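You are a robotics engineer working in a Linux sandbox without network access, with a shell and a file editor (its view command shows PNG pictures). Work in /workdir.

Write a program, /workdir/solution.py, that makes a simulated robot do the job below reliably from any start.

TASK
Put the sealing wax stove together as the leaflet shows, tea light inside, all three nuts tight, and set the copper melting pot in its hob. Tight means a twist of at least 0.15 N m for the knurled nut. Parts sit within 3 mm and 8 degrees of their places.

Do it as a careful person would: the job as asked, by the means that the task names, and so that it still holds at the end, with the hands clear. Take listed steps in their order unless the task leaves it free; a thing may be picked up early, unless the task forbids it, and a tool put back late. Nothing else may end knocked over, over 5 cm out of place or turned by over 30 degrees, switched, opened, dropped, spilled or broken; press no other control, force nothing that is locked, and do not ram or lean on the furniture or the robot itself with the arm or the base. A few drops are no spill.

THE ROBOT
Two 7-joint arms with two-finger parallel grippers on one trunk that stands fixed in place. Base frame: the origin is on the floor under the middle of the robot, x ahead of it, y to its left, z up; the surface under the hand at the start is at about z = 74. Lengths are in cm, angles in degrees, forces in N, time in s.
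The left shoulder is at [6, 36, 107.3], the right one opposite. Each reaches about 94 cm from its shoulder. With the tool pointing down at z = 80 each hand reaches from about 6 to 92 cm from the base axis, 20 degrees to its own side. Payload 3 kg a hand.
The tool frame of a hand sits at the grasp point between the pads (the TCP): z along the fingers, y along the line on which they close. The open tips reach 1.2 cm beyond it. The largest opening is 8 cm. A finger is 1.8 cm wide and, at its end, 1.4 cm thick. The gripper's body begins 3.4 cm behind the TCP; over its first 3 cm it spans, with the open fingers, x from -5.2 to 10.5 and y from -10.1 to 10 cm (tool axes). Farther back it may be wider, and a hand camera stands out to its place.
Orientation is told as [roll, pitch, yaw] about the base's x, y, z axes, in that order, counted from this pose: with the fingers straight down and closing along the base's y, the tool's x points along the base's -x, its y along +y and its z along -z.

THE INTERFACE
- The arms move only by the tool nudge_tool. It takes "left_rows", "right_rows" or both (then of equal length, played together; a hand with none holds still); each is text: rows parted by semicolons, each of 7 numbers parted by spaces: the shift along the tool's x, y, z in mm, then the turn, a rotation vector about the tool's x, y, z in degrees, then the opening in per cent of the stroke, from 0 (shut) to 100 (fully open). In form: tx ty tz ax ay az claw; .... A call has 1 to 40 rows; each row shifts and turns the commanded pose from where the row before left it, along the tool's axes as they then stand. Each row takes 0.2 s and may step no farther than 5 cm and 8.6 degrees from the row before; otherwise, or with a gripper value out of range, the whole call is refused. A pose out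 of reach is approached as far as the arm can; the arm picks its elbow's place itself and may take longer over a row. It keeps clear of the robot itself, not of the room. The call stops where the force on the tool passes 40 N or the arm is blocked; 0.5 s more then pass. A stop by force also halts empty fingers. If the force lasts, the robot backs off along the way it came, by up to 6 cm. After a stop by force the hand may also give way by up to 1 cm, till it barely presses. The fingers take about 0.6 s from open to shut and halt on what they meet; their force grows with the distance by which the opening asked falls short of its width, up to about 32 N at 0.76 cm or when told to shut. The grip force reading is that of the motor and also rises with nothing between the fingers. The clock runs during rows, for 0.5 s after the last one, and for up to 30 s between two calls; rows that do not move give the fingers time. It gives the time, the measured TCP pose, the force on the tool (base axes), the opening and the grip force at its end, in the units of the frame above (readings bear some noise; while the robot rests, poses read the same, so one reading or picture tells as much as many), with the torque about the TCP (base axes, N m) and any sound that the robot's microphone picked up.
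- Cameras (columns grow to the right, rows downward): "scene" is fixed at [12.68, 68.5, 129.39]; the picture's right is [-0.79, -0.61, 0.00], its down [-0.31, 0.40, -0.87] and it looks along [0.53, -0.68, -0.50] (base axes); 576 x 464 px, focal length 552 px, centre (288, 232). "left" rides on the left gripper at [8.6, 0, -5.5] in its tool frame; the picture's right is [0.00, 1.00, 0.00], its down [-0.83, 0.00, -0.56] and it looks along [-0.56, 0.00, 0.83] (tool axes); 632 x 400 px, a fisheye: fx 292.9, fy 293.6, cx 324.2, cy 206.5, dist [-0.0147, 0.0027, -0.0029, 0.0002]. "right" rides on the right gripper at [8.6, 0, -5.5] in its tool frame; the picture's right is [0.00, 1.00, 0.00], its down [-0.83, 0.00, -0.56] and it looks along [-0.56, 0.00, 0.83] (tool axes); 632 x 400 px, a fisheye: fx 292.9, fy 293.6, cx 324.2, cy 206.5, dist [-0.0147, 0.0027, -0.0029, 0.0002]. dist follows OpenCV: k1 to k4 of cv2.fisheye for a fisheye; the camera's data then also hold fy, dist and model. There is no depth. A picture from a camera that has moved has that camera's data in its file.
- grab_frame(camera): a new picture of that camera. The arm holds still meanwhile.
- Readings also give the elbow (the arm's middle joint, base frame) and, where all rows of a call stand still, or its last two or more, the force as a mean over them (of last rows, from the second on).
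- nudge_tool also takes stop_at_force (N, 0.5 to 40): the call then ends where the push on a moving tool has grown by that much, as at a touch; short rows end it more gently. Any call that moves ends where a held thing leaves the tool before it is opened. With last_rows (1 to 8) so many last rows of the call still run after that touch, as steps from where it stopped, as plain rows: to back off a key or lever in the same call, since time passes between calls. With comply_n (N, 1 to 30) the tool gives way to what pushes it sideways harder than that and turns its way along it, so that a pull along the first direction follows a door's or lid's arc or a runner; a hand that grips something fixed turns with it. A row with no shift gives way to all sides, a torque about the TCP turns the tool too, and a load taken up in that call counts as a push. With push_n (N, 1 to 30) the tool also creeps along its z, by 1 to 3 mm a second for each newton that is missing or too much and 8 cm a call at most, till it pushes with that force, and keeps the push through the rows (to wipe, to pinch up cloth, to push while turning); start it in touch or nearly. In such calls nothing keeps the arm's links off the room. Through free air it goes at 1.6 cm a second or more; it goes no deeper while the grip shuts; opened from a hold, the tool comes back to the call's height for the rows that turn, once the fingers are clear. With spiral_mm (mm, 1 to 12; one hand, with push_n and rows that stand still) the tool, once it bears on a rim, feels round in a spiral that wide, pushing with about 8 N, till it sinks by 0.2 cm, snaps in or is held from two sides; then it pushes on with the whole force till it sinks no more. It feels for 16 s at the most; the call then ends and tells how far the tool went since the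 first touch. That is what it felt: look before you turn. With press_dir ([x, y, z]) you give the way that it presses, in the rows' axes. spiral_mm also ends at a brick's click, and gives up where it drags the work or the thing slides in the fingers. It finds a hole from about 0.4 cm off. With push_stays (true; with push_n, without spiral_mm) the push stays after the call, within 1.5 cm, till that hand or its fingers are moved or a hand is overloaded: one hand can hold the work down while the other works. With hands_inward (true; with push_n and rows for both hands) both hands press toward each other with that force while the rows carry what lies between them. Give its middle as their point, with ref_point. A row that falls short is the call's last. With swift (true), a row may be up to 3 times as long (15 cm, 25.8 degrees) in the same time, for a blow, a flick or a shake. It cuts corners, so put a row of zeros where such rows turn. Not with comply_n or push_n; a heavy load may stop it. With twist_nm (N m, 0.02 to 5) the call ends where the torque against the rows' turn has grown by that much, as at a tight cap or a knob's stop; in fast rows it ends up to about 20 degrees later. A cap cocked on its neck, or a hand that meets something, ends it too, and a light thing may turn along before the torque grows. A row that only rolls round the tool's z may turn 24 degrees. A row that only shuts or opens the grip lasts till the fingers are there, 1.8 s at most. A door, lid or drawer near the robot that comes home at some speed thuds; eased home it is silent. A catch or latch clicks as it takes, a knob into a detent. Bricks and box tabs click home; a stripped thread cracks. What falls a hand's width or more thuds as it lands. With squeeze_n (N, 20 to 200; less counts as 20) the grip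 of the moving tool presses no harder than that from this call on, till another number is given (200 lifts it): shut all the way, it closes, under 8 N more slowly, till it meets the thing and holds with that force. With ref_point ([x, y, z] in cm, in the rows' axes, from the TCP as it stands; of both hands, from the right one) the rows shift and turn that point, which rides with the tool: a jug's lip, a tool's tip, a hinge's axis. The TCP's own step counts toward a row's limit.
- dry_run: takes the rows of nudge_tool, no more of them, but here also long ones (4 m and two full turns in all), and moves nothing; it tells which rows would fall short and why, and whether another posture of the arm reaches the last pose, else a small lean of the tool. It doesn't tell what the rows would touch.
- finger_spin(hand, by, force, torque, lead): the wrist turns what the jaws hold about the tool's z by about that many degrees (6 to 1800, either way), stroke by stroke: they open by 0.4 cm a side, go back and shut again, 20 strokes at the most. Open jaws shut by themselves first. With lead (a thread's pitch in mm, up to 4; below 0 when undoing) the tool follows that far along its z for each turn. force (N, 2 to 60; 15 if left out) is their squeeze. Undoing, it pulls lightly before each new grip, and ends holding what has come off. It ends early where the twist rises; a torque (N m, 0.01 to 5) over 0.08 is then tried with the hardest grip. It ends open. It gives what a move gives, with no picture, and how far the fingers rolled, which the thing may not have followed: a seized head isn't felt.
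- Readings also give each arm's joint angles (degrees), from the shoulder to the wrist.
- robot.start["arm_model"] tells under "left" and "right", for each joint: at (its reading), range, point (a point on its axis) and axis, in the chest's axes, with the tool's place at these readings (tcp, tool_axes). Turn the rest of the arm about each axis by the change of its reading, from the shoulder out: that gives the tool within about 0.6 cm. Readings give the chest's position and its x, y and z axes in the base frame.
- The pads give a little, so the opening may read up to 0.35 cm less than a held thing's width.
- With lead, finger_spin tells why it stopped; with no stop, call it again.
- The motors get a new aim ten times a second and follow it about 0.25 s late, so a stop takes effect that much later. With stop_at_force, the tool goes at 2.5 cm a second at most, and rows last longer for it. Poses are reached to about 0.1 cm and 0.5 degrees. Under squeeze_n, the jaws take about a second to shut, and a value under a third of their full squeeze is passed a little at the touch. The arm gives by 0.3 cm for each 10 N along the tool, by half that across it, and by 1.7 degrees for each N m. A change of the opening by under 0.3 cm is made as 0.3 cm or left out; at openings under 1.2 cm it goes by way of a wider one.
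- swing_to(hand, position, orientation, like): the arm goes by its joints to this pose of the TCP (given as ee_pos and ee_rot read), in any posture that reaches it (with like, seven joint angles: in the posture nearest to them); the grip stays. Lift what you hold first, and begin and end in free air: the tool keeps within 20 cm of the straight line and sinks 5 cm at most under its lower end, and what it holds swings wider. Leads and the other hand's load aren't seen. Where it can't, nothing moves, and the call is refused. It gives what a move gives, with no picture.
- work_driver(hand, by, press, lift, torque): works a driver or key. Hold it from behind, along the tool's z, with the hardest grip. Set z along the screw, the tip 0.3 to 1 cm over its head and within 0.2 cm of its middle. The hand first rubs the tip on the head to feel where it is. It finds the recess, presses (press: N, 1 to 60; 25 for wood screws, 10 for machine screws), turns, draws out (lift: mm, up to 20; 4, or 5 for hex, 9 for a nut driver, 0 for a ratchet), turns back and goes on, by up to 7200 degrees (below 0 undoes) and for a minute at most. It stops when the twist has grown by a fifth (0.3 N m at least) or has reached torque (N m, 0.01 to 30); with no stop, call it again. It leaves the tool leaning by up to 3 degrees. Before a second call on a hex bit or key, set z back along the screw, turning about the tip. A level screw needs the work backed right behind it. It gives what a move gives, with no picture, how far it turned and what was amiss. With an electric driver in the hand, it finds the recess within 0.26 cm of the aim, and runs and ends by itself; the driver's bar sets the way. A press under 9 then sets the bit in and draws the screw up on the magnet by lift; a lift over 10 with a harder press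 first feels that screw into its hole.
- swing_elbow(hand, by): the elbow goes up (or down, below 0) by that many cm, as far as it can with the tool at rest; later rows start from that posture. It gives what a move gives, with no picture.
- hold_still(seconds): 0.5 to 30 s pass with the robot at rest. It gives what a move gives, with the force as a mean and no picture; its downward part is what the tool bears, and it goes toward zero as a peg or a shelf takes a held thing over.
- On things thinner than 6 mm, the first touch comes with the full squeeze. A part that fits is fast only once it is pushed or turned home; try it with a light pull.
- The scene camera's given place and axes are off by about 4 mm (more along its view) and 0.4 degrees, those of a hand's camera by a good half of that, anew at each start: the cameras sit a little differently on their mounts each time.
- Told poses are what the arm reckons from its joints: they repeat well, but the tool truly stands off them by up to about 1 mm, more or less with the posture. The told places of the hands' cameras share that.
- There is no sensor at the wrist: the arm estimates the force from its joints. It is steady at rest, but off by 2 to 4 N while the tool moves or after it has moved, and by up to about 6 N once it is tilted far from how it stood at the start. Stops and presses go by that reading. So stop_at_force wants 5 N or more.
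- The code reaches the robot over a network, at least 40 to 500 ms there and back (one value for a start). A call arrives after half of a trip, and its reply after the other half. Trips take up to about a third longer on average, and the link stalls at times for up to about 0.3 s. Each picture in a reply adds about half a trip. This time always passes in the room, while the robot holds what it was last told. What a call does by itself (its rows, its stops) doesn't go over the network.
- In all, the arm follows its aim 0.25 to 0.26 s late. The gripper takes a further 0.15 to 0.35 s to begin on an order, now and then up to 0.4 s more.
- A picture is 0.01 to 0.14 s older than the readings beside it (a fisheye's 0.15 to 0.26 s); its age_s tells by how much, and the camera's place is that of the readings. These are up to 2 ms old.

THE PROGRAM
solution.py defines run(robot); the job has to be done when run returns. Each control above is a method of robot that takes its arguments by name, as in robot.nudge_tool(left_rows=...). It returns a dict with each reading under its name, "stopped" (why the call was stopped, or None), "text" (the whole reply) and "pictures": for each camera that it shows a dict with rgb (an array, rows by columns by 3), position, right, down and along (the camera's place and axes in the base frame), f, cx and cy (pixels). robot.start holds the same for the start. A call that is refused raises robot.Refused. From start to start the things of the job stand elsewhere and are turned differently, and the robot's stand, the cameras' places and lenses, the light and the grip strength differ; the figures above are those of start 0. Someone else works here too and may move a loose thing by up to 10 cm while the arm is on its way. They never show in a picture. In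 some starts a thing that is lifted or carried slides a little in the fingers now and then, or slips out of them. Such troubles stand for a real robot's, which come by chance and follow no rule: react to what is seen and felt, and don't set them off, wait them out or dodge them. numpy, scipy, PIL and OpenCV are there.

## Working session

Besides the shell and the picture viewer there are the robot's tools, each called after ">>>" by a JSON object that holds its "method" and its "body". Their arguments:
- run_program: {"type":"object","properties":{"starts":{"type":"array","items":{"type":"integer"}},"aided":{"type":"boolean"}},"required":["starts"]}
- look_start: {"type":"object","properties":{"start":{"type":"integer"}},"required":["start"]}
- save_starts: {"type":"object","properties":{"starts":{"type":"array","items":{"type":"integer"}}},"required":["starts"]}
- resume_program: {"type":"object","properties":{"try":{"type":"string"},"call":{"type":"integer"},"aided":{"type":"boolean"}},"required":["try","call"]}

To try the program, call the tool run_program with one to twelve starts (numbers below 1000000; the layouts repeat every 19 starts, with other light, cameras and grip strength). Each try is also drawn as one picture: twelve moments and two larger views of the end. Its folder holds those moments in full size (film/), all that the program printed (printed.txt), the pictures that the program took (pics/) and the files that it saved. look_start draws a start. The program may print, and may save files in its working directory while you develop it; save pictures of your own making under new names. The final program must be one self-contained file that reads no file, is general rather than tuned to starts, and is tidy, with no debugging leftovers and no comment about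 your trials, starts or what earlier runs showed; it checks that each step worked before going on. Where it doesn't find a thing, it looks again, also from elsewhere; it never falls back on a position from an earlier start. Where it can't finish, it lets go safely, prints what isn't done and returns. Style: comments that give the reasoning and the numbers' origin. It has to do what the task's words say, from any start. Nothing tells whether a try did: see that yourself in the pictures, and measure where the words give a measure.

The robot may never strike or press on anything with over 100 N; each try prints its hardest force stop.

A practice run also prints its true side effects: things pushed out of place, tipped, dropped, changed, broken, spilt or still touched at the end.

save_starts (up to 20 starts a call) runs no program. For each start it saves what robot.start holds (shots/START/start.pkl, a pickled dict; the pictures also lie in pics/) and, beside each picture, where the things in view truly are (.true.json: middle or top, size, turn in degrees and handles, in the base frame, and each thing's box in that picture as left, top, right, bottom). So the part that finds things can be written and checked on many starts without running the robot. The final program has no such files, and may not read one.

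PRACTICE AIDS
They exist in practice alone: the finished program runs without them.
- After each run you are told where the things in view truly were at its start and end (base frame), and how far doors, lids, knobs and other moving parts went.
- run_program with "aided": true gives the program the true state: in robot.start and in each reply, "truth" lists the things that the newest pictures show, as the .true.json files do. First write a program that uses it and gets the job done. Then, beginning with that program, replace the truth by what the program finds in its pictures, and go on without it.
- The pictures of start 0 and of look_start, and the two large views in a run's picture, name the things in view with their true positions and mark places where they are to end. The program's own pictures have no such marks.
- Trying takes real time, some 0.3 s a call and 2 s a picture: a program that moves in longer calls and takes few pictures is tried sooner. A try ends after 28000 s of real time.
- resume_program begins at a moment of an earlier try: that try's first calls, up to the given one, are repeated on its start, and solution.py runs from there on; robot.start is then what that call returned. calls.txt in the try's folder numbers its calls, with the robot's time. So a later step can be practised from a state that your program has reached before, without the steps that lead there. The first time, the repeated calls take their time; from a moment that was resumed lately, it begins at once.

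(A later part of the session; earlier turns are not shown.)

```bash
cd /workdir && sed -n 1,340p src/e_job.py
```

```text
# ---------------------------------------------------------------- the job

# Over the base's underside: where a part's underside meets its stud or hole, and where it rests.
# A nut rests 0.6 over the plate, which is six turns of its M6 thread.
ENTRY = {"tea light": DECK, "pillar": STUD_TIP, "plate": STUD_TIP, "nut": STUD_TIP, "pot": HOB}
REST = {"tea light": RECESS, "pillar": DECK, "plate": HOB - 0.4, "nut": HOB + 0.6, "pot": HOB - 0.8}
COUNT = {"tea light": 1, "pillar": 3, "plate": 1, "nut": 3, "pot": 1}
PITCH = 0.1
TIGHT = 0.18                # N m; a fifth over what the task asks, for the reading's noise
CARRY = BOARD + STUD_TIP + 1.3      # height of a carried part's underside; it may slide by 0.9
AROUND_NUT = 3.8            # opening with which the fingers turn freely round a nut
LEVEL = np.zeros(3)

Hold = namedtuple("Hold", "worker low high helper press rpy")


class Job:
    def __init__(self, robot):
        self.robot, self.readings = robot, dict(robot.start)
        self.arms = [Arm(robot, side, self.readings) for side in ("left", "right")]
        self.board = self.base = self.site = None
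        self.loose = []         # the parts that lie about
        self.mounted = {}       # (kind, stud) -> the part's place in the base's frame
        self.unsure = None      # (kind, stud) of a part that may have got there but was not yet seen
        self.held = None        # the part in the hand, in the tool frame
        self.holder = None

    # ------------------------------------------------------------ what is where

    def stove(self, more=None):
        """The base with all that is fixed on it, as one part."""
        places = dict(self.mounted)
        if more:
            places[more] = self.base.local(self.seat(*more).pos)
        drums, holes = list(DRUMS["base"]), []
        for (kind, _), (x, y, z) in places.items():
            if kind != "tea light":         # it has play in its recess
                drums += [d._replace(x=x, y=y, z0=d.z0 + z, z1=d.z1 + z) for d in DRUMS[kind]]
            if kind == "plate":
                holes.append(HOLES[kind][0]._replace(z=HOB))
        return Part("base", self.base.pos, self.base.axes, drums, holes)

    def stoves(self):
        """The ways the stove may look now."""
        return [self.stove()] + ([self.stove(self.unsure)] if self.unsure and not self.held else [])

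    def seat(self, kind, stud):
        """The part as it would rest on the stove."""
        local = UP * REST[kind] + (STUDS[stud] if COUNT[kind] == 3 else 0)
        return Part(kind, self.base.point(local), self.base.axes)

    def obstacles(self, but=None):
        rack = [(*self.board.point(u, v)[:2], BOARD + 1.4, 0.8) for u in np.arange(-9.5, -2, 1.0) for v in (15.4, 20.4)]
        pegs = [(*self.board.point(u, 29.0)[:2], BOARD + 1.4, 0.5) for u in (-11.0, -5.0, 1.0)]
        parts = [p for p in self.loose if p is not but] + [self.stove()] * (but is not self.base)
        return rack + pegs + [column for part in parts for column in part.columns()]

    def use(self, arm):
        """Takes the other arm out of the way."""
        for other in self.arms:
            if other is not arm and np.linalg.norm(other.pos - other.home) > 1:
                other.travel(other.home, LEVEL)
        return arm

    def best_arm(self, place):
        return self.use(min(self.arms, key=lambda arm: span(place, arm.shoulder)))

    def views_of(self, arm, target, ways):
        """Pictures of the target, from each (yaw, distance, angle) that the arm can reach."""
        views = []
        for yaw, distance, angle in ways:
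            pose = arm.viewpoint(target, yaw, distance, angle)
            if pose is not None:
                arm.travel(*pose)
                views.append(arm.look())
        if len(views) < 2:
            raise Mishap("no good view of the part is within reach")
        return views

    def both_sides(self, arm, target, distance, angle):
        """Two pictures of the target, 80 degrees apart."""
        ahead = bearing(target - arm.shoulder)
        turns = (-40, 40) if arm.rpy[2] < ahead else (40, -40)
        return self.views_of(arm, target, [(ahead + turn, distance, angle) for turn in turns])

    def overview(self):
        """Four pictures that show every place on the board at least twice."""
        left, right = self.arms
        views = []
        for arm, y in ((left, 30.0), (right, -14.0), (right, -36.0), (left, 8.0)):
            if arm is not self.holder:
                arm.claw = 100.0
            arm.travel(np.array([56.0, y, 102.0]), LEVEL)
            views.append(arm.look())
            if arm is self.holder:
                views[-1].cover.append(self.held.carried(arm.pos, arm.axes))
        return views

    def survey(self):
        """Finds the board, the stove and every loose part anew."""
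        views = self.overview()
        self.board = Board(views)
        self.find_stove(views)
        if not all(arm.camera.error.any() for arm in self.arms):
            self.calibrate()
            self.board = Board(views)
        for view in views:
            view.cover.append(self.stove())
        self.loose = []
        accounted = [kind for kind, _ in self.mounted] + ([self.held.kind] if self.held else [])
        for kinds in (("plate",), ("tea light",), ("pot",), ("nut", "pillar")):
            missing = {k: COUNT[k] - accounted.count(k) for k in kinds}
            if not any(missing.values()):
                continue
            places = patches(views, kinds[-1], self.board.centre, 24, 50)
            places = places[self.board.near(places) & (span(places, self.base.pos) > 6)][:10]
            found = [max((recognise(views, k, p) for k in kinds), key=lambda q: q.support) for p in places]
            for part in sorted(found, key=lambda q: -q.support * q.fills(views)):
                apart = all(span(part.middle, q.middle) > 0.8 * (part.radius + q.radius) for q in self.loose)
                if missing[part.kind] and part.support > 0.5 and apart and TABLE < part.middle[2] < BOARD + 3:
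                    missing[part.kind] -= 1
                    self.loose.append(part)

    def find_stove(self, views):
        found = []
        if not self.mounted:
            found = [recognise(views, "base", p) for p in patches(views, "base", self.board.centre, 20, 40)[:3]]
        else:
            for stove in self.stoves():
                for place in patches(views, "hob" if stove.holes else "base", self.board.centre, 20, 40)[:3]:
                    guess = stove.placed(at_height(place, BOARD), np.eye(3))
                    yaw = nearest(with_yaw(guess, views).yaw, self.base.yaw, 120)
                    for axes in (self.base.axes, about_z(yaw)):
                        found.append(fit(guess.placed(guess.pos, axes), views, FLAT, (12, 9, 6, 4, 3, 2, 2)))
        if not found or max(part.support for part in found) < 0.4:
            raise Mishap("the stove's base is not to be seen")
        best = max(found, key=lambda part: part.support)
        self.base = Part("base", at_height(best.pos, BOARD), about_z(best.yaw))

    def calibrate(self):
        """Learns how each camera sits on its hand, from views all round the base."""
        for arm in self.arms:
            ahead = bearing(self.base.pos - arm.shoulder)
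            ways = [(ahead + turn * arm.sign, distance, angle) for turn, distance, angle in
                    ((85, 19, 25), (50, 24, 45), (0, 17, 30), (-50, 22, 45), (-95, 21, 18), (-165, 19, 25))]
            views = self.views_of(self.use(arm), self.base.pos + 3 * UP, ways)
            base = fit(self.base, views, FLAT + (0, 0, 0, 0.03, 0.03, 0), (10, 8, 6, 4, 3, 2, 2), calibrate=True)
            if base.support < 0.6:
                arm.camera.error = np.zeros(6)
                raise Mishap("the base was not where it had been seen")
            self.base = Part("base", base.pos, base.axes)

    def examine(self, arm, part):
        """Looks closely at a loose part, from two sides, and brings its pose up to date."""
        views = self.both_sides(arm, part.middle, 18, 30)
        reach = part.radius + 2
        found = [recognise(views, part.kind, p) for p in patches(views, part.kind, part.middle, reach, reach)[:2]]
        found = [p for p in found if p.support > 0.6 and span(p.middle, part.middle) < 2.5]
        if not found:
            raise Mishap(f"the {part.kind} is no longer where it was seen")
        best = max(found, key=lambda p: p.support)
        part.pos, part.axes = best.pos, best.axes

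    def inspect(self, arm):
        """Looks at the stove from two sides and brings its pose up to date."""
        views = self.both_sides(arm, self.base.pos + 5 * UP, 19, 22)
        self.locate(views, (12, 8, 5, 3, 2, 2))
        return views

    def locate(self, views, reaches):
        """The hand's told height is off by up to 0.1, which a single view would take for a shift."""
        doubt = np.array([1.0, 1.0, 0.1, 1e-4, 1e-4, 0.1])
        fits = [fit(s.placed(at_height(s.pos, BOARD), about_z(s.yaw)), views, doubt, reaches) for s in self.stoves()]
        stove = max(fits, key=lambda s: s.support)
        if stove.support < 0.5:
            raise Mishap("the stove is no longer where it was seen")
        self.base = Part("base", at_height(stove.pos, BOARD), stove.axes)

    def measure(self, arm, key, seat):
        """Where a part that should be on the stove is, in the base's frame; None if it is not there."""
        local = self.base.local(seat.pos)
        views = self.inspect(arm)
        others = dict(self.mounted)
        self.mounted.pop(key, None)
        for view in views:
            view.cover = [self.stove()]
        self.mounted = others
        guess = seat.placed(self.base.point(local), self.base.axes)
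        part = fit(guess, views, np.array([0.5, 0.5, 0.5, 0.03, 0.03, 0.1]), (7, 5, 4, 3, 2, 2))
        return self.base.local(part.pos) if part.support > 0.5 and span(part.pos, guess.pos) < 0.25 else None

    # ------------------------------------------------------------ taking and putting down

    def room(self, arm, tcp, rpy, opening, obstacles):
        """The hand's least distance from things in this pose; below 0 if it cannot be there."""
        if min(arm.slack(tcp, rpy), arm.slack(at_height(tcp, TRAVEL + 1), rpy)) < 0.7:
            return -1.0
        points = hand_points(tcp, rpy, opening)
        body = points[-len(HAND_SKIN):]
        if (body[:, 2] - self.board.floor(body)).min() < 0.5:
            return -1.0
        return gap_to(points, obstacles)

    def choose_grasp(self, arm, part, pitches):
        """The roomiest, most upright grasp, or None."""
        grip, obstacles, options = GRIPS[part.kind], self.obstacles(but=part), []
        ends, (least, most) = [part], (-25, 33)
        if part.kind == "pillar":
            least, most = -42, 75
            if part.tilt > 45:          # either end may become the top
                ends.append(part.placed(part.point(UP * part.height), part.axes @ np.diag([1, -1, -1])))
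        for end in ends:
            for point, rpy in grasp_poses(end, pitches):
                axes = tool_axes(rpy)
                later = np.degrees(np.arctan2(end.axes[:, 2] @ axes[:, 0], -end.axes[:, 2] @ axes[:, 2]))
                if not least <= later <= most:
                    continue            # the pitch with which the part would stand upright
                tips = hand_points(point - grip.depth * axes[:, 2], rpy, grip.opening)[:-len(HAND_SKIN)]
                back = max(0.0, 0.12 - (tips[:, 2] - self.board.floor(tips)).min()) / -axes[2, 2]
                tcp = point - (grip.depth + back) * axes[:, 2]
                room = self.room(arm, tcp, rpy, grip.opening, obstacles)
                if room > 0.25 and back < 1.45 - grip.depth:
                    twist = abs(nearest(rpy[2] - bearing(tcp - arm.shoulder), 0))
                    cost = abs(later) / 16 + abs(rpy[1]) / 48 + twist / 180 + 2 * back - 2 * min(room, 1.2)
                    options.append((cost + 0.5 * (arm.slack(tcp, rpy) < 2), Grasp(tcp, rpy), end))
        if not options:
            return None
        _, grasp, end = min(options, key=lambda option: option[0])
        part.pos, part.axes = end.pos, end.axes
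        return grasp

    def pick(self, arm, part, grasp):
        grip = GRIPS[part.kind]
        arm.claw = 100 * grip.opening / STROKE
        # Fast to where the tips still clear a pillar that may have been put in the way, then by feel.
        arm.travel(at_height(grasp.tcp, max(grasp.tcp[2] + 3, 82.0)), grasp.rpy, exact=True)
        seen = fit(part.close_up(), [arm.look()], np.array([0.3, 0.3, 0.1, 0.01, 0.01, 0.03]), (6, 4, 3, 2))
        if seen.support < 0.4 or span(seen.middle, part.middle) > 0.4:
            raise Mishap(f"the {part.kind} has been moved")
        if arm.feel(grasp.tcp, grasp.rpy, force=7) and arm.pos[2] > grasp.tcp[2] + 0.25:
            raise Mishap(f"the fingers met something on their way down to the {part.kind}")
        held = part.within(arm.pos, arm.axes)
        arm.shut(grip.squeeze)
        if abs(arm.opening - grip.width) > 0.3:
            raise Mishap(f"the fingers did not close on the {part.kind}")
        points = [held.point(about_z(third) @ grip.point) for third in (0, 120, 240)]
        held.pos[1] -= min(points, key=np.linalg.norm)[1]        # the jaws centre what they grip
        self.held, self.holder = held, arm
        if part is not self.base:
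            self.loose.remove(part)
        arm.move(arm.pos + 1.0 * UP, step=0.5)

    def still_held(self):
        """Whether the jaws stand at the width of what they took."""
        if self.held and abs(self.holder.opening - GRIPS[self.held.kind].width) > 0.3:
            self.held = self.holder = None
        return self.held is not None

    def watch(self, arm):
        """Checks that the part is still held and takes up any way that it has slid; gives the picture.

        It slides by its weight, that is downward; a pillar may also swing between the pads.
        """
        view = arm.look()
        view.cover = [self.stove()] * (self.held.kind != "base")
        part = self.held.carried(view.tcp, view.axes)
        doubt = np.array([0.04, 0.04, 0.15, 0.005, 0.06 if part.kind == "pillar" else 0.005, 0.03])
        shape = part.close_up()
        seen = max((fit(shape.placed(part.pos - drop * UP, part.axes), [view], doubt, (4, 3, 2, 2), view.axes)
                    for drop in np.arange(-0.4, 1.3, 0.2)), key=lambda p: p.support)
        if not self.still_held() or seen.support < 0.45:
            raise Mishap(f"the {part.kind} is not in the fingers as it should be")
        if abs(seen.pos[2] - part.pos[2]) > 0.2 or seen.axes[:, 2] @ part.axes[:, 2] < np.cos(np.radians(2.5)):
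            part = part.placed(seen.pos, seen.axes)
            self.held = part.within(view.tcp, view.axes)
        view.cover = [part]
        return view

    def carry(self, arm, pos, yaw):
        """Takes the held part there, no higher than the things beside its way ask for."""
        tcp, rpy = tool_for(self.held, pos, yaw)
        columns = np.array(self.obstacles(but=self.base if self.held.kind == "base" else None))
        near = (span(np.linspace(arm.pos, tcp, 20)[:, None], columns) - columns[:, 3]).min(0) < 13
        bottom = max([BOARD + 1, *columns[near, 2]]) + 1.8
        arm.travel(tcp, rpy, height=max(bottom + tcp[2] - pos[2], arm.pos[2], tcp[2]), exact=True)

    def release(self, arm, play=0.6):
        """Opens by so much a side and draws the hand straight up."""
        arm.open(arm.opening + 2 * play)
        self.held = self.holder = None
        arm.move(arm.pos + 2.5 * UP, step=0.8)

    def stand(self, arm, spots):
        """Stands the held part on the first of these spots that leaves the hand room."""
        obstacles = self.obstacles(but=self.base if self.held.kind == "base" else None)
        opening = GRIPS[self.held.kind].opening
        for spot in spots:
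            yaws = arm.rpy[2] + np.array(sorted(range(-180, 180, 15), key=abs))
            yaw = next((y for y in yaws if self.room(arm, *tool_for(self.held, spot, y), opening, obstacles) > 0.6), None)
            if yaw is not None:
                break
        else:
            raise Mishap(f"there is no free place for the {self.held.kind}")
        self.carry(arm, spot + 2.0 * UP, yaw)
        with suppress(Mishap):          # however it sits in the fingers, it has to go down, by feel
            self.watch(arm)
            arm.move(*tool_for(self.held, spot + 1.0 * UP, yaw), step=1.0)
        if not self.still_held():
            raise Mishap("the part is no longer in the fingers")
        arm.feel(*tool_for(self.held, spot - 0.3 * UP, yaw), step=0.2)
        part = self.held.carried(arm.pos, arm.axes)
        part = Part(part.kind, at_height(part.pos, BOARD), about_z(part.yaw))
        self.release(arm)
        if part.kind == "base":
            self.base = part
        else:
            self.loose.append(part)

    def free_spots(self, arm, part):
        """Places on the board where the part is easy to take again, the nearest first."""
        spots = self.board.point(*np.mgrid[-13:10, -35:36].reshape(2, -1).astype(float))
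        columns = np.array(self.obstacles(but=part))
        free = (span(spots[:, None], columns) - columns[:, 3]).min(1) > part.radius + 2.5
        free &= (self.board.inset(spots) > part.radius + 1.2) & (span(spots, arm.shoulder) < 76)
        free &= span(spots, self.site) > part.radius + 12.5
        return spots[free][np.argsort(span(spots[free], part.middle))]

    def shift(self, arm, part):
        """Moves a part that lies askew, far off or in the way to a better place."""
        grasp = self.choose_grasp(arm, part, ANY_PITCH)
        if grasp is None:
            raise Mishap(f"the {part.kind} cannot be gripped where it lies")
        spots = self.free_spots(arm, part)
        self.pick(arm, part, grasp)
        self.stand(arm, spots)

    def take(self, kind):
        """Ends with a part of this kind in a hand, gripped as the stove needs it."""
        for _ in range(3):
```

```bash
cd /workdir && sed -n 340,660p src/e_job.py
```

```text
        for _ in range(3):
            parts = [p for p in self.loose if p.kind == kind]
            if not parts:
                raise Mishap(f"no {kind} is to be seen")
            part = min(parts, key=lambda p: span(p.pos, self.base.pos))
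            arm = self.best_arm(part.middle)
            self.examine(arm, part)
            grasp = self.choose_grasp(arm, part, GRIPS[kind].pitches) if part.tilt < 8 else None
            if grasp:
                self.pick(arm, part, grasp)
                return arm
            self.shift(arm, part)
        raise Mishap(f"the {kind} would not come to lie well")

    # ------------------------------------------------------------ the steps

    def choose_site(self):
        """Where to build: flat on the board, and with every stud in upright reach of both hands."""
        def fit_for_work(spots, overhang, reach):
            plate = self.board.point(-6.0, 18.0)
            near = np.max([span(spots, arm.shoulder) for arm in self.arms], 0) < reach
            return near & (self.board.inset(spots) > 6.6 - overhang) & (span(spots, plate) > 13.5)

        chosen_before = self.site is not None and span(self.site, self.base.pos) < 1.5
        if chosen_before or (self.base.tilt < 1.5 and fit_for_work(self.base.pos, 0.7, 74.0)):
            return self.base.pos
        spots = self.board.point(*np.mgrid[-8:8:0.5, -30:30:0.5].reshape(2, -1))
        spots = spots[fit_for_work(spots, 0.0, 74.5)]
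        if not len(spots):
            raise Mishap("there is no place to build that both hands reach")
        cost = np.max([span(spots, arm.shoulder) for arm in self.arms], 0) / 5
        for part in self.loose:
            gap = span(spots, part.middle) - part.radius
            cost += (gap < 8.5) * (20 if part.kind == "plate" else 2) + ramp(gap, 12, 8.5)
        return spots[cost.argmin()]

    def set_base(self):
        """Clears the site and stands the base on it. Parts that lie askew are stood up while there is room."""
        def troubles(part):
            return part.tilt > 8 or span(part.middle, self.site) - part.radius < 8.5 - 1.5 * (part.kind == "plate")

        self.site = self.choose_site()
        for part in list(filter(troubles, self.loose)):
            arm = self.best_arm(part.middle)
            self.examine(arm, part)
            if troubles(part):
                self.shift(arm, part)
        if span(self.site, self.base.pos) > 0.5:
            arm = self.best_arm(self.base.pos)
            self.examine(arm, self.base)
            grasp = self.choose_grasp(arm, self.base, (0, -8, -16, -24))
            if grasp is None:
                raise Mishap("the base cannot be gripped where it stands")
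            self.pick(arm, self.base, grasp)
            self.stand(arm, [self.site])
            self.calibrate()

    def placing_yaw(self, arm, kind, seat):
        """The tool's yaw for seating the held part."""
        if kind == "plate":             # its holes over the studs
            yaws = seat.yaw - self.held.carried(LEVEL, righted(self.held)).yaw + np.arange(0, 360, 120)
        elif kind == "tea light":       # the camera's stalk over one stud, the body between the others
            yaws = seat.yaw + np.arange(60, 360, 120)
        elif kind == "pot":             # each finger 30 degrees from the nearest nut
            yaws = seat.yaw + np.arange(0, 360, 60)
        else:
            yaws = np.arange(0, 360, 15)
        obstacles = self.obstacles()
        if kind == "plate":
            obstacles = [c for c in obstacles if span(np.array(c), seat.pos) > 5]
        elif COUNT[kind] == 3:
            obstacles = [c for c in obstacles if span(np.array(c), seat.pos) > 0.5]

        def cost(yaw):
            room = self.room(arm, *tool_for(self.held, seat.pos, yaw), arm.opening + 0.6, obstacles)
            return abs(nearest(yaw - bearing(seat.pos - arm.shoulder), 0)) / 180 - 4 * min(room, 0.4)
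        return min(yaws, key=cost)

    def lower_onto(self, arm, kind, stud):
        """Brings the held part over its place and lowers it by feel; tells whether it went home."""
        seat = self.seat(kind, stud)
        self.unsure = kind, stud
        self.carry(arm, at_height(seat.pos, CARRY), self.placing_yaw(arm, kind, seat))
        # Seen from here, the stove's place shares the arm's own error with the held part's.
        self.locate([self.watch(arm)], (9, 7, 5, 3, 2, 2))
        seat = self.seat(kind, stud)
        yaw = self.placing_yaw(arm, kind, seat)
        entry = BOARD + ENTRY[kind]
        # The holes have 0.8 mm of play and the studs a point, so steps of 1.5 mm leave no gap.
        for hop in [LEVEL, *(0.15 * heading(yaw + np.array([0, 180, 90, 270])))]:
            start = CARRY if kind == "tea light" else entry + 0.6      # the hand must clear the studs
            arm.move(*tool_for(self.held, at_height(seat.pos + hop, start), yaw), step=1.0, exact=True)
            for force in (6, 9):
                met = arm.feel(*tool_for(self.held, seat.pos + hop - 0.25 * UP, yaw), step=0.3, force=force)
                if met:
                    self.watch(arm)
                bottom = self.held.carried(arm.pos, arm.axes).pos[2]
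                if bottom < seat.pos[2] + 0.27:
                    return True
                if abs(bottom - entry) < 0.5:
                    break               # it bears on the rim or the stud's tip
            arm.move(*tool_for(self.held, at_height(seat.pos + hop, max(start, bottom + 0.5)), yaw), step=1.0)
        self.unsure = None
        return False

    def is_seated(self, arm, kind, stud):
        seat = self.seat(kind, stud)
        local = self.base.local(seat.pos)
        place = self.measure(arm, (kind, stud), seat)
        self.unsure = None
        if place is None or abs(place[2] - local[2]) > 0.35:
            return False
        self.mounted[kind, stud] = local
        return True

    def mount(self, kind, stud):
        if self.unsure and self.is_seated(self.best_arm(self.base.pos), kind, stud):
            return
        arm = self.take(kind)
        if not any(self.lower_onto(arm, kind, stud) for _ in range(3)):
            raise Mishap(f"the {kind} would not go into its place")
        self.release(arm, 0.25 if kind == "pot" else 0.55)
        if not self.is_seated(arm, kind, stud):
            raise Mishap(f"the {kind} does not sit in its place")

    # ------------------------------------------------------------ the nuts

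    def nut_tcp(self, stud):
        """The fingertips are 0.4 over the plate, so the pads cover the knurl all the way down."""
        return self.base.point(STUDS[stud] + UP * (HOB + 1.6))

    def around_nut(self, arm, stud, yaw):
        """Brings the open fingers down round a nut."""
        tcp, rpy = self.nut_tcp(stud), np.array([0.0, 0.0, yaw])
        arm.claw = 100 * AROUND_NUT / STROKE
        arm.travel(tcp + 2.5 * UP, rpy, exact=True)
        if arm.feel(tcp, rpy, force=7) and arm.pos[2] > tcp[2] + 0.3:
            raise Mishap("the fingers met something on their way down to the nut")

    def stroke(self, arm, stud, start, end, squeeze):
        """Takes a new grip on the nut and turns from one yaw to another; gives the twist at the end.

        The arm's torque reading drifts as it moves, but not as the fingers open, so the step in
        it is the twist.
        """
        if abs(arm.rpy[2] - start) > 3:
            arm.roll(arm.rpy[2] - start)
        if np.linalg.norm(arm.pos - self.nut_tcp(stud)) > 0.15 or np.abs(arm.rpy[:2]).max() > 1:
            arm.move(self.nut_tcp(stud), (0, 0, start))
        arm.shut(squeeze)
        if abs(arm.opening - GRIPS["nut"].width) > 0.3:
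            raise Mishap("the fingers did not close on the nut")
        if arm.roll(start - end):
            raise Mishap("the hand met something while it turned the nut")
        twist = arm.reading("torque")[2]
        arm.open(AROUND_NUT)
        return twist - arm.reading("torque")[2]

    def run_down(self, stud):
        """Turns a nut till it is over a turn from the plate. If it bit, it would spin the stove along."""
        key = "nut", stud
        arm = min(self.arms, key=lambda a: span(a.pos, self.base.pos))      # it saw the stove last
        if arm.slack(self.nut_tcp(stud), LEVEL) < 0.7:
            arm = self.best_arm(self.nut_tcp(stud))
        turns = (self.mounted[key][2] - HOB) / PITCH - 1.2
        if turns > 0.2:
            strokes = int(turns * 360 / 260) + 1
            sweep = turns * 360 / strokes
            start = arm.mid_yaw(self.nut_tcp(stud)) + sweep / 2
            self.around_nut(self.use(arm), stud, start)
            for _ in range(strokes):
                self.mounted[key] = self.mounted[key] - UP * PITCH * sweep / 360
                self.stroke(arm, stud, start, start - sweep, 26)
        if self.measure(arm, key, Part("nut", self.base.point(self.mounted[key]))) is None:
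            raise Mishap("the nut is not to be seen on its stud")

    def plan_hold(self, stud):
        """Which hand turns the nut and through which yaws, and how the other holds the stove.

        The holding hand leans far away from the turning one, camera outward, and presses on
        another nut with the edge of its shut fingertips. There a pillar bears the push; anywhere
        else it would tip the loose plate against the turning nut and jam it.
        """
        tcp, plans = self.nut_tcp(stud), []
        for other in {0, 1, 2} - {stud}:
            spot = self.base.point(self.mounted["nut", other] + UP * 1.4)
            obstacles = [c for c in self.obstacles() if span(np.array(c), spot) > 0.5]
            for worker, helper in (self.arms, self.arms[::-1]):
                if worker.slack(tcp, LEVEL) < 0.7:
                    continue
                yaws = worker.mid_yaw(tcp) + np.arange(-130, 131, 10)
                for outward in helper.sign * np.arange(50, 151, 10):
                    aside = abs(nearest(outward - bearing(spot - tcp), 0))
                    for pitch in (-62, -52) if aside < 50 else ():
                        rpy = np.array([0.0, pitch, outward + 180])
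                        press = spot - tool_axes(rpy) @ (0.9, 0, 1.2)
                        if self.room(helper, press, rpy, 0.0, obstacles) < 0.6:
                            continue
                        free = hand_gaps(hand_points(press, rpy, 0.0), tcp, yaws) > 1.0
                        runs = np.split(np.arange(len(yaws)), np.flatnonzero(np.diff(free)) + 1)
                        for low, high in (yaws[r[[0, -1]]] for r in runs if free[r[0]] and len(r) > 4):
                            merit = min(high - low, 90) + 5 * min(worker.slack(tcp, LEVEL), 4)
                            merit -= aside / 3 + abs(abs(outward) - 105) / 2
                            plans.append((merit, Hold(worker, low, high, helper, press, rpy)))
        if not plans:
            raise Mishap("the stove cannot be held where it stands")
        return max(plans, key=lambda plan: plan[0])[1]

    def turn_tight(self, stud, hold):
        """Turns on till the pads slip on the knurl and two strokes have shown enough twist.

        The twist rises to about 0.3 N m as the pads ride up one of the knurl's twelve ridges and
        falls to nothing behind it, so the strokes end at different angles till one ends on a rise.
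        """
        firm, start, end = 0, hold.high, hold.low
        for _ in range(40):
            if abs(hold.helper.pos[2] - hold.press[2]) > 0.7:
                raise Mishap("the holding hand does not rest on its nut")
            if self.stroke(hold.worker, stud, start, end, 200) > TIGHT:
                firm, start = firm + 1, min(hold.high, end + 30)
            else:
                start, end = hold.high, hold.low + (end - hold.low + 7.5) % 30
            if firm == 2:
                return
        raise Mishap("the nut does not come tight")

    def tighten(self, stud):
        self.inspect(self.use(self.plan_hold(stud).worker))
        hold = self.plan_hold(stud)
        worker, helper, press, rpy = hold.worker, self.use(hold.helper), hold.press, hold.rpy
        # The holding hand leans only once it is over the stove, which keeps its elbow off the wall.
        way = [(at_height(press, 95.0), rpy * UP), (press + 7 * UP, rpy)]
        helper.raise_elbow()
        helper.claw = 0.0
        helper.move(press + 1.2 * UP, rpy, via=way, exact=True)
        try:
            helper.feel(press - 0.6 * UP, rpy, step=0.2)
            helper.send(helper.rest(3), push_n=12, push_stays=True, press_dir=(helper.axes.T @ -UP).round(3).tolist())
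            self.around_nut(worker, stud, (hold.low + hold.high) / 2)
            self.turn_tight(stud, hold)
            self.mounted["nut", stud] = STUDS[stud] + UP * HOB
        finally:
            worker.open(AROUND_NUT)
            worker.travel(worker.home, LEVEL)
            helper.move(helper.pos + 1.5 * UP, step=0.5)
            helper.move(helper.home, LEVEL, via=way[::-1])

    # ------------------------------------------------------------ the whole

    def raise_hands(self):
        self.still_held()
        for arm in self.arms:
            if arm.pos[2] < TRAVEL - 1:
                if arm is not self.holder and arm.claw == 0 and arm.opening > 0.3:
                    arm.open(arm.opening + 1.0)
                arm.move(at_height(arm.pos, TRAVEL), step=1.5)

    def put_down(self):
        if self.still_held():
            arm, part = self.use(self.holder), self.held.carried(self.holder.pos, self.holder.axes)
            self.stand(arm, [self.site] if part.kind == "base" else self.free_spots(arm, part))
            self.unsure = None

    def recover(self):
        """Looks at everything anew and empties the hands."""
        self.raise_hands()
        if self.held and self.held.kind == "base":
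            self.put_down()
        self.survey()
        self.put_down()
        if self.site is not None and len(self.mounted) < 2 and not self.unsure:
            self.set_base()             # till it has pillars, a base that was moved can be fetched back

    def attempt(self, name, step, *details, tries=5):
        for count in range(tries):
            try:
                if count or self.site is None:
                    self.recover()
                return step(*details)
            except Mishap as mishap:
                print(f"{name}: {mishap}")
        raise GiveUp(name)

    def steps(self):
        """The leaflet's order."""
        steps = [("base", self.set_base), ("tea light", self.mount, "tea light", 0)]
        steps += [(f"pillar {k + 1}", self.mount, "pillar", k) for k in range(3)]
        steps += [("hob plate", self.mount, "plate", 0)]
        for k in range(3):
            steps += [(f"nut {k + 1}", self.mount, "nut", k), (f"running down nut {k + 1}", self.run_down, k)]
        steps += [(f"tightening nut {k + 1}", self.tighten, k) for k in range(3)]
        return steps + [("melting pot", self.mount, "pot", 0)]


def run(robot):
    job = Job(robot)
    steps = job.steps()
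    try:
        while steps:
            job.attempt(*steps[0])
            steps.pop(0)
    except GiveUp:
        pass
    try:
        job.raise_hands()
        job.put_down()
        job.use(None)
    except Mishap as mishap:
        print(f"taking the hands away: {mishap}")
    print("Not done: " + ", ".join(step[0] for step in steps) if steps else "The stove is built.")
```

```bash
cd /workdir && cat dev/hook.py dev/load.py dev/ed.py dev/t19.py dev/t16.py dev/t6.py; ls runs runs/018*
```

```text
# ======== development hooks
import pickle,traceback
_MAXCALLS=1100;_E=[];_LOG=[];_T=[None];_TAG=[''];_J=[None];_F=open('trace.txt','w')
_K={'base':'stove base','tea light':'tea light','pillar':'brass pillar','plate':'hob plate','nut':'knurled nut','pot':'copper melting pot'}
np.set_printoptions(precision=2,suppress=True,linewidth=200)
def _p(*a): print('%6.1f'%_J[0].readings['time'],*a,file=_F,flush=True)
def _tr(part):
    T=[t for t in _T[0] or [] if t['name']==_K[part.kind]]
    if not T: return 'no truth'
    m=part.point(UP*{'base':4.15,'tea light':.8}.get(part.kind,part.height/2)); t=min(T,key=lambda t:np.linalg.norm(t['centre']-m))
    return 'err %s tilt %.0f/%d'%(m-t['centre'],part.tilt,t['tilt'])+(' dyaw %.1f'%((part.yaw-t['yaw']-90+60)%120-60) if part.kind in('base','plate') else '')
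class _Spy:
    def __init__(s,r): s.r=r; s.start=r.start; s.n=0
    def __getattr__(s,n):
        f=getattr(s.r,n)
        if n=='Refused': return f
        def g(**k):
            if s.n>_MAXCALLS: raise KeyboardInterrupt('too many calls')
            r=f(**k); s.n+=1
            if n!='grab_frame': _E.append((s.n,n,r['time'],{q:r[q] for q in r if q.endswith(('elbow','angles','ee_pos','ee_rot'))}))
            if n=='swing_elbow': _p('  elbow',k['hand'],r[k['hand']+'_elbow'])
            if n=='grab_frame': _T[0]=r.get('truth')
            else:
                x=[l for l in r['text'].split('\n') if not l.startswith(('time','left_','right_','chest')) and 'joints allow' not in l and l.strip()]
                if r['stopped'] or r.get('sound'): _p('  #%d'%s.n,'STOP' if r['stopped'] else '',(r['stopped'] or '').replace('stopped in ','').replace('the force on the tool changed by as much','force')[:22 if 'force on' in (r['stopped'] or '') else 200],r.get('sound',''))
                elif x and any('short' in l or 'sound' in l or 'hear' in l for l in x): _p('  #%d'%s.n,str(x)[:200])
            return r
        return g
_SUP=[0];_fit=fit
def fit(*a,**k):
    r=_fit(*a,**k); _SUP[0]=r.support; return r
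_vi=View.__init__
def _vinit(s,pic,cam,tcp,axes,op):
    _vi(s,pic,cam,tcp,axes,op); J=_J[0]
    p=dict(pic); p['rgb']=cv2.imencode('.png',pic['rgb'])[1].tobytes()
    _LOG.append(dict(tag=_TAG[0],pic=p,side='left' if cam is J.arms[0].camera else 'right',pos=tcp,axes=axes,op=op,truth=_T[0],err=cam.error.copy(),pine=cam.pine,t=J.readings['time'],call=J.robot.n,
      held=J.held and (J.held.kind,J.held.pos.copy(),J.held.axes.copy()),base=J.base and (J.base.pos,J.base.axes),mounted=dict(J.mounted)))
View.__init__=_vinit
def _wrap(name,after=None,before=None,cls=None):
    cls=cls or Job; f=getattr(cls,name)
    def g(s,*a,**k):
        old=_TAG[0]
        if name in('overview','calibrate','examine','inspect','watch','pick'): _TAG[0]=name
        if before: before(s,*a,**k)
        try: r=f(s,*a,**k)
        except Mishap as e:
            if not getattr(e,'seen',0): e.seen=1; _p('!! MISHAP in',name,e,'pic',len(_LOG)-1,'call',_J[0].robot.n,[(x.pos,x.rpy,x.opening) for x in _J[0].arms])
            raise
        finally: _TAG[0]=old
        if after: after(s,r,*a,**k)
        return r
    setattr(cls,name,g)
_wrap('overview')
_wrap('attempt',before=lambda s,n,*a,**k:_p('==',n,'call',s.robot.n))
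_wrap('survey',lambda s,r:_p('survey',' '.join('%s(%.0f,%.0f|%.2f%s)'%(p.kind[:3],*p.pos[:2],p.support,' t%d'%p.tilt if p.tilt>5 else '') for p in s.loose)))
_wrap('calibrate',lambda s,r:_p('calib',[np.r_[a.camera.error[:3],np.degrees(a.camera.error[3:])] for a in s.arms],_tr(s.base)))
_wrap('examine',lambda s,r,a,p:_p(' examine',a.side,p.kind,p.pos,_tr(p)))
_wrap('inspect',lambda s,r,a:_p(' inspect',a.side,'%.2f'%_SUP[0],s.base.pos[:2],'%.0f'%s.base.yaw,_tr(s.base)))
_wrap('measure',lambda s,r,a,k,st:_p(' measure',k,'%.2f'%_SUP[0],r if r is None else r-s.base.local(st.pos)))
_H=[None]
_wrap('watch',lambda s,r,a:_p(' watch pic',len(_LOG)-1,'op %.2f'%a.opening,'' if s.held is _H[0] else 'SLIDE %s'%(s.held.pos-_H[0].pos),_tr(s.held.carried(a.pos,a.axes))),before=lambda s,a:_H.__setitem__(0,s.held))
_wrap('locate',lambda s,r,v,re:len(v)==1 and _p(' locate %.2f'%_SUP[0],_tr(s.base)))
_wrap('pick',lambda s,r,a,p,g:_p(' picked, hover support %.2f'%_SUP[0]),before=lambda s,a,p,g:_p(' pick',p.kind,g.tcp,g.rpy))
_wrap('choose_site',lambda s,r:_p(' site',r,'base',s.base.pos))
_wrap('stand',lambda s,r,a,sp:_p(' stood at',a.pos))
_wrap('lower_onto',lambda s,r,a,k,st:_p(' lowered',r,a.pos,a.rpy,'high %.2f'%(s.held.carried(a.pos,a.axes).pos[2]-s.seat(k,st).pos[2])))
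_wrap('plan_hold',lambda s,r,st:_p(' hold',r.worker.side,r.press,r.rpy,r.low.round(),r.high.round()))
def _nut(s):
    if not _T[0]: return ''
    J=_J[0]; J.robot.grab_frame(camera=s.side); b=[t for t in _T[0] if t['name']=='stove base']; n=[t for t in _T[0] if t['name']=='knurled nut']
    if not b or not n: return ''
    n=min(n,key=lambda t:np.linalg.norm(t['centre']-s.pos)); return 'nut %s rel %d base %d'%(n['centre']-s.pos,(n['yaw']-b[0]['yaw'])%360,b[0]['yaw'])
_N=[0]
def _stroke(s,r,a,st,start,end,sq):
    _N[0]+=1; _p('  stroke %.0f twist %.2f'%(start-end,r),a.reading('force'),_nut(a) if sq>100 or _N[0]%7==0 else '')
_wrap('stroke',_stroke)
_wrap('feel',lambda s,r,p,*a,**k:_J[0].held and _p('  feel',r,'left %.2f'%(s.pos[2]-p[2]),s.reading('force'),s.reading('torque')),cls=Arm)
for _n in('move','feel','send'): _wrap(_n,cls=Arm)
for _n in('run_down','tighten','mount','set_base','take','shift','recover'): _wrap(_n)
_ji=Job.__init__
def _jinit(s,r): _ji(s,r); _J[0]=s
Job.__init__=_jinit
_run=run
def run(robot):
    try: _run(_Spy(robot))
    except BaseException: print(traceback.format_exc()[-700:])
    finally: pickle.dump(_LOG,open('log.pkl','wb')); pickle.dump(_E,open('arms.pkl','wb'))
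import sys,pickle,glob,time,os
sys.path.insert(0,'/workdir/dev')
from mont import mont
exec(open('/workdir/src/a_head.py').read()+open('/workdir/src/b_vision.py').read())
np.set_printoptions(precision=2,suppress=True,linewidth=200)
KIND={'stove base':'base','tea light':'tea light','brass pillar':'pillar','hob plate':'plate','knurled nut':'nut','copper melting pot':'pot'}
def load(run):
    L=pickle.load(open(f'/workdir/runs/{run}/log.pkl','rb')); C={'left':Camera(),'right':Camera()}
    for e in L:
        if isinstance(e['pic']['rgb'],bytes): e['pic']['rgb']=cv2.imdecode(np.frombuffer(e['pic']['rgb'],np.uint8),1)
        e['v']=View(e['pic'],C[e['side']],e['pos'],e['axes'],e['op'])
    return L,C
def truth(e,kind,near=None):
    T=[t for t in e['truth'] or [] if KIND.get(t['name'])==kind]
    if near is not None: T.sort(key=lambda t:np.linalg.norm(np.array(t['centre'])-near))
    return T
def show(v,parts,size=140,scale=2,at=None):
    im=cv2.resize((255*(v.lens['rgb'][:,:,::-1]/255.)**0.75).astype(np.uint8),None,fx=scale,fy=scale,interpolation=cv2.INTER_CUBIC)
    for p in parts:
        P=p.outline(v.eye)[0]; P=P[v.sees(P)]
        for u in v.project(P): cv2.circle(im,tuple(((u+0.5)*scale*16-8).astype(int).tolist()),12,(0,255,0),-1,cv2.LINE_AA,4)
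    if size is None: return im
    c=(v.project(parts[0].middle if at is None else at)*scale).astype(int); s=size*scale//2
    im=np.pad(im,((s,s),(s,s),(0,0))); c=np.clip(c,0,[632*scale,400*scale]); return im[c[1]:c[1]+2*s,c[0]:c[0]+2*s].copy()
def calib(L,C,verbose=False):
    S=[e['v'] for e in L if e['tag']=='survey']
    b=recognise(S,'base',patches(S,'base',np.array([70,-3.]),24,54)[0]); out=[]
    for s in ('left','right'):
        V=[e['v'] for e in L if e['tag']=='calib' and e['side']==s]
        q=fit(b.placed(at_height(b.pos,BOARD),about_z(b.yaw)),V,np.array([2,2,1e-3,.03,.03,.3]),(10,8,6,4,3,2,2,2),calibrate=True); out.append(q)
        T=truth(L[0],'base')[0]
        if verbose: print('  ',s,len(V),'sup %.2f'%q.support,q.pos-T['centre']+[0,0,4.1],'tilt %.1f dyaw %.1f'%(q.tilt,(q.yaw-T['yaw']-90+60)%120-60),C[s].error[:3],np.degrees(C[s].error[3:]))
    return S,out
def sub(p,pairs):
    s=open(p).read()
    for a,b in pairs:
        assert s.count(a)==1,(p,a[:60],s.count(a))
        s=s.replace(a,b)
    open(p,'w').write(s)
def between(p,a,b,new):
    s=open(p).read(); i=s.index(a); j=s.index(b,i); open(p,'w').write(s[:i]+new+s[j:])
exec(open('dev/load.py').read()); exec(open('core.py').read())
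class Fake:
    def __init__(s,n): s.start=pickle.load(open(f'shots/{n}/start.pkl','rb'))
def job(e):
    J=Job(Fake(0)); J.base=Part('base',*e['base']); J.mounted=e['mounted']; e['v'].camera.error=e['err']; return J
if __name__=='__main__':
  ims=[]
  L,C=load('018_start54'); J=job(L[37]); s=J.seat('tea light',0); ims+=[show(L[i]['v'],[s],size=100,scale=4) for i in (36,37)]
  L,C=load('018_start42'); e=L[74]; J=job(e); v=e['v']; v.cover=[Part(*e['held']).carried(v.tcp,v.axes)]; st=J.stove()
  f=fit(st,[v],np.array([1.0,1.0,0.1,1e-4,1e-4,0.1]),(9,7,5,3,2,2)); print(st.pos,st.yaw,f.pos,f.yaw,f.support,truth(e,'base')[0]['centre'],truth(e,'plate')[0]['centre'])
  ims+=[show(v,[st],size=400,scale=1),show(v,[f],size=400,scale=1)]
  mont(ims,'pics/a.png',4,0.9)
exec(open('dev/load.py').read()); exec(open('core.py').read())
L,C=load('017_start37'); e=L[95]; print(e['base'][0],[ (t['name'],t['centre'],t['tilt']) for t in e['truth'] if 'nut' in t['name']])
class Fake:
    def __init__(s,n): s.start=pickle.load(open(f'shots/{n}/start.pkl','rb'))
J=Job(Fake(18)); 
for x in L: x['v'].camera.error=x['err']
J.board=Board([x['v'] for x in L[96:100]]); J.base=Part('base',*e['base']); J.mounted=e['mounted']
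p=recognise([L[94]['v'],L[95]['v']],'nut',np.array([53.9,3.4,75])); print(p.pos,p.tilt,bearing(p.axes[:,2]),J.board.inset(p.pos)); J.loose=[p]
for arm in J.arms:
  for point,rpy in grasp_poses(p,ANY_PITCH):
    axes=tool_axes(rpy); later=np.degrees(np.arctan2(p.axes[:,2]@axes[:,0],-p.axes[:,2]@axes[:,2])); g=GRIPS['nut']
    tips=hand_points(point-g.depth*axes[:,2],rpy,g.opening)[:-len(HAND_SKIN)]
    back=max(0,0.12-(tips[:,2]-J.board.floor(tips)).min())/-axes[2,2]; tcp=point-(g.depth+back)*axes[:,2]
    if -40<later<50: print(arm.side,rpy,'later %.0f back %.2f room %.2f slack %.1f'%(later,back,J.room(arm,tcp,rpy,g.opening,J.obstacles(but=p)),arm.slack(tcp,rpy)))
mont([show(L[94]['v'],[p],size=240),show(L[95]['v'],[p],size=240)],'pics/a.png',2,0.8)
exec(open('dev/load.py').read()); exec(open('core.py').read())
import json
class Fake:
    def __init__(s,n): s.start=pickle.load(open(f'shots/{n}/start.pkl','rb'))
for n in range(19):
    T=json.load(open(f'shots/{n}/pics/000_scene.true.json')); T=T if isinstance(T,list) else T['things']
    J=Job(Fake(n)); bd=[t for t in T if 'work board' in t['name']]; pl=[t for t in T if 'hob' in t['name']][0]
    J.board=Board.__new__(Board); J.board.axes=about_z(pl['yaw']+90); J.board.centre=at_height(pl['centre']-J.board.axes@[-6,18,0],0)
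    for t in T:
        k=KIND.get(t['name'])
        if k=='base': J.base=Part(k,at_height(t['centre'],BOARD),rotation([0,np.radians(t['tilt']),0])@about_z(t['yaw']+90))
        elif k: J.loose.append(lying(k,np.array(t['centre']),t['tilt'],180)); J.loose[-1].axes=J.loose[-1].axes@(about_z(t['yaw']+90) if k=='plate' else np.eye(3))
    t0=time.time(); J.site=J.choose_site(); o=[]
    best=lambda p:min(J.arms,key=lambda a:span(p,a.shoulder))
    for p in [p for p in J.loose if span(p.middle,J.site)-p.radius<8.5-1.5*(p.kind=='plate')]:
        g=J.choose_grasp(best(p.pos),p,ANY_PITCH); sp=J.free_spots(best(p.pos),p); o.append('clear %s %s'%(p.kind,g and g.rpy[1:].round())); p.pos=sp[0]; p.axes=np.eye(3)
    if span(J.site,J.base.pos)>.5:
        g=J.choose_grasp(best(J.base.pos),J.base,(0,-8,-16,-24)); o.append('BASE %s'%(g and g.rpy[1:].round())); J.base=Part('base',J.site,J.base.axes)
    for k in COUNT:
        for st,p in enumerate(sorted([p for p in J.loose if p.kind==k],key=lambda p:span(p.pos,J.base.pos))):
            g=J.choose_grasp(best(p.pos),p,GRIPS[k].pitches) if p.tilt<8 else None
            if g is None: g=J.choose_grasp(best(p.pos),p,ANY_PITCH); o.append('shift %s t%d %s %d'%(k,p.tilt,g and g.rpy[1:].round(),len(J.free_spots(best(p.pos),p))))
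            elif g.rpy[1] and k!='tea light': o.append('%s p%d'%(k,g.rpy[1]))
            J.loose.remove(p); J.mounted[k,st]=J.base.local(J.seat(k,st).pos)
        if k=='nut':
            for st in range(3):
                J.mounted['nut',st]=STUDS[st]+UP*HOB
            for st in range(3):
                try: h=J.plan_hold(st); o.append('%s%d'%(h.worker.side[0],h.high-h.low)+'/%d/%d'%(h.rpy[2]-180,h.rpy[1]))
                except Mishap: o.append('NOHOLD')
    print(n,J.site[:2],' | '.join(o),'%.0fs'%(time.time()-t0))
runs:
002_start1
003_start0
004_start5
005_start5
006_start7
007_start3
008_start3
009_start3
010_start3
011_start3
012_start0
012_start1
012_start10
012_start12
012_start15
012_start18
012_start4
012_start7
013_start1
013_start2
013_start3
013_start5
013_start7
013_start9
014_start13
014_start2
014_start3
014_start7
015_start2
016_start2
017_start19
017_start20
017_start23
017_start25
017_start29
017_start31
017_start34
017_start37
018_start38
018_start39
018_start42
018_start44
018_start46
018_start47
018_start48
018_start49
018_start50
018_start53
018_start54
018_start56

runs/018_start38:
arms.pkl
calls.txt
film
film.png
log.pkl
pics
printed.txt
solution.py
trace.txt

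runs/018_start39:
arms.pkl
calls.txt
film
film.png
log.pkl
pics
printed.txt
solution.py
trace.txt

runs/018_start42:
arms.pkl
calls.txt
film
film.png
log.pkl
pics
printed.txt
solution.py
trace.txt

runs/018_start44:
arms.pkl
calls.txt
film
film.png
log.pkl
pics
printed.txt
solution.py
trace.txt

runs/018_start46:
arms.pkl
calls.txt
film
film.png
log.pkl
pics
printed.txt
solution.py
trace.txt

runs/018_start47:
arms.pkl
calls.txt
film
film.png
log.pkl
pics
printed.txt
solution.py
trace.txt

runs/018_start48:
arms.pkl
calls.txt
film
film.png
log.pkl
pics
printed.txt
solution.py
trace.txt

runs/018_start49:
arms.pkl
calls.txt
film
film.png
log.pkl
pics
printed.txt
solution.py
trace.txt

runs/018_start50:
arms.pkl
calls.txt
film
film.png
log.pkl
pics
printed.txt
solution.py
trace.txt

runs/018_start53:
arms.pkl
calls.txt
film
film.png
log.pkl
pics
printed.txt
solution.py
trace.txt

runs/018_start54:
arms.pkl
calls.txt
film
film.png
log.pkl
pics
printed.txt
solution.py
trace.txt

runs/018_start56:
arms.pkl
calls.txt
film
film.png
log.pkl
pics
printed.txt
solution.py
trace.txt
```

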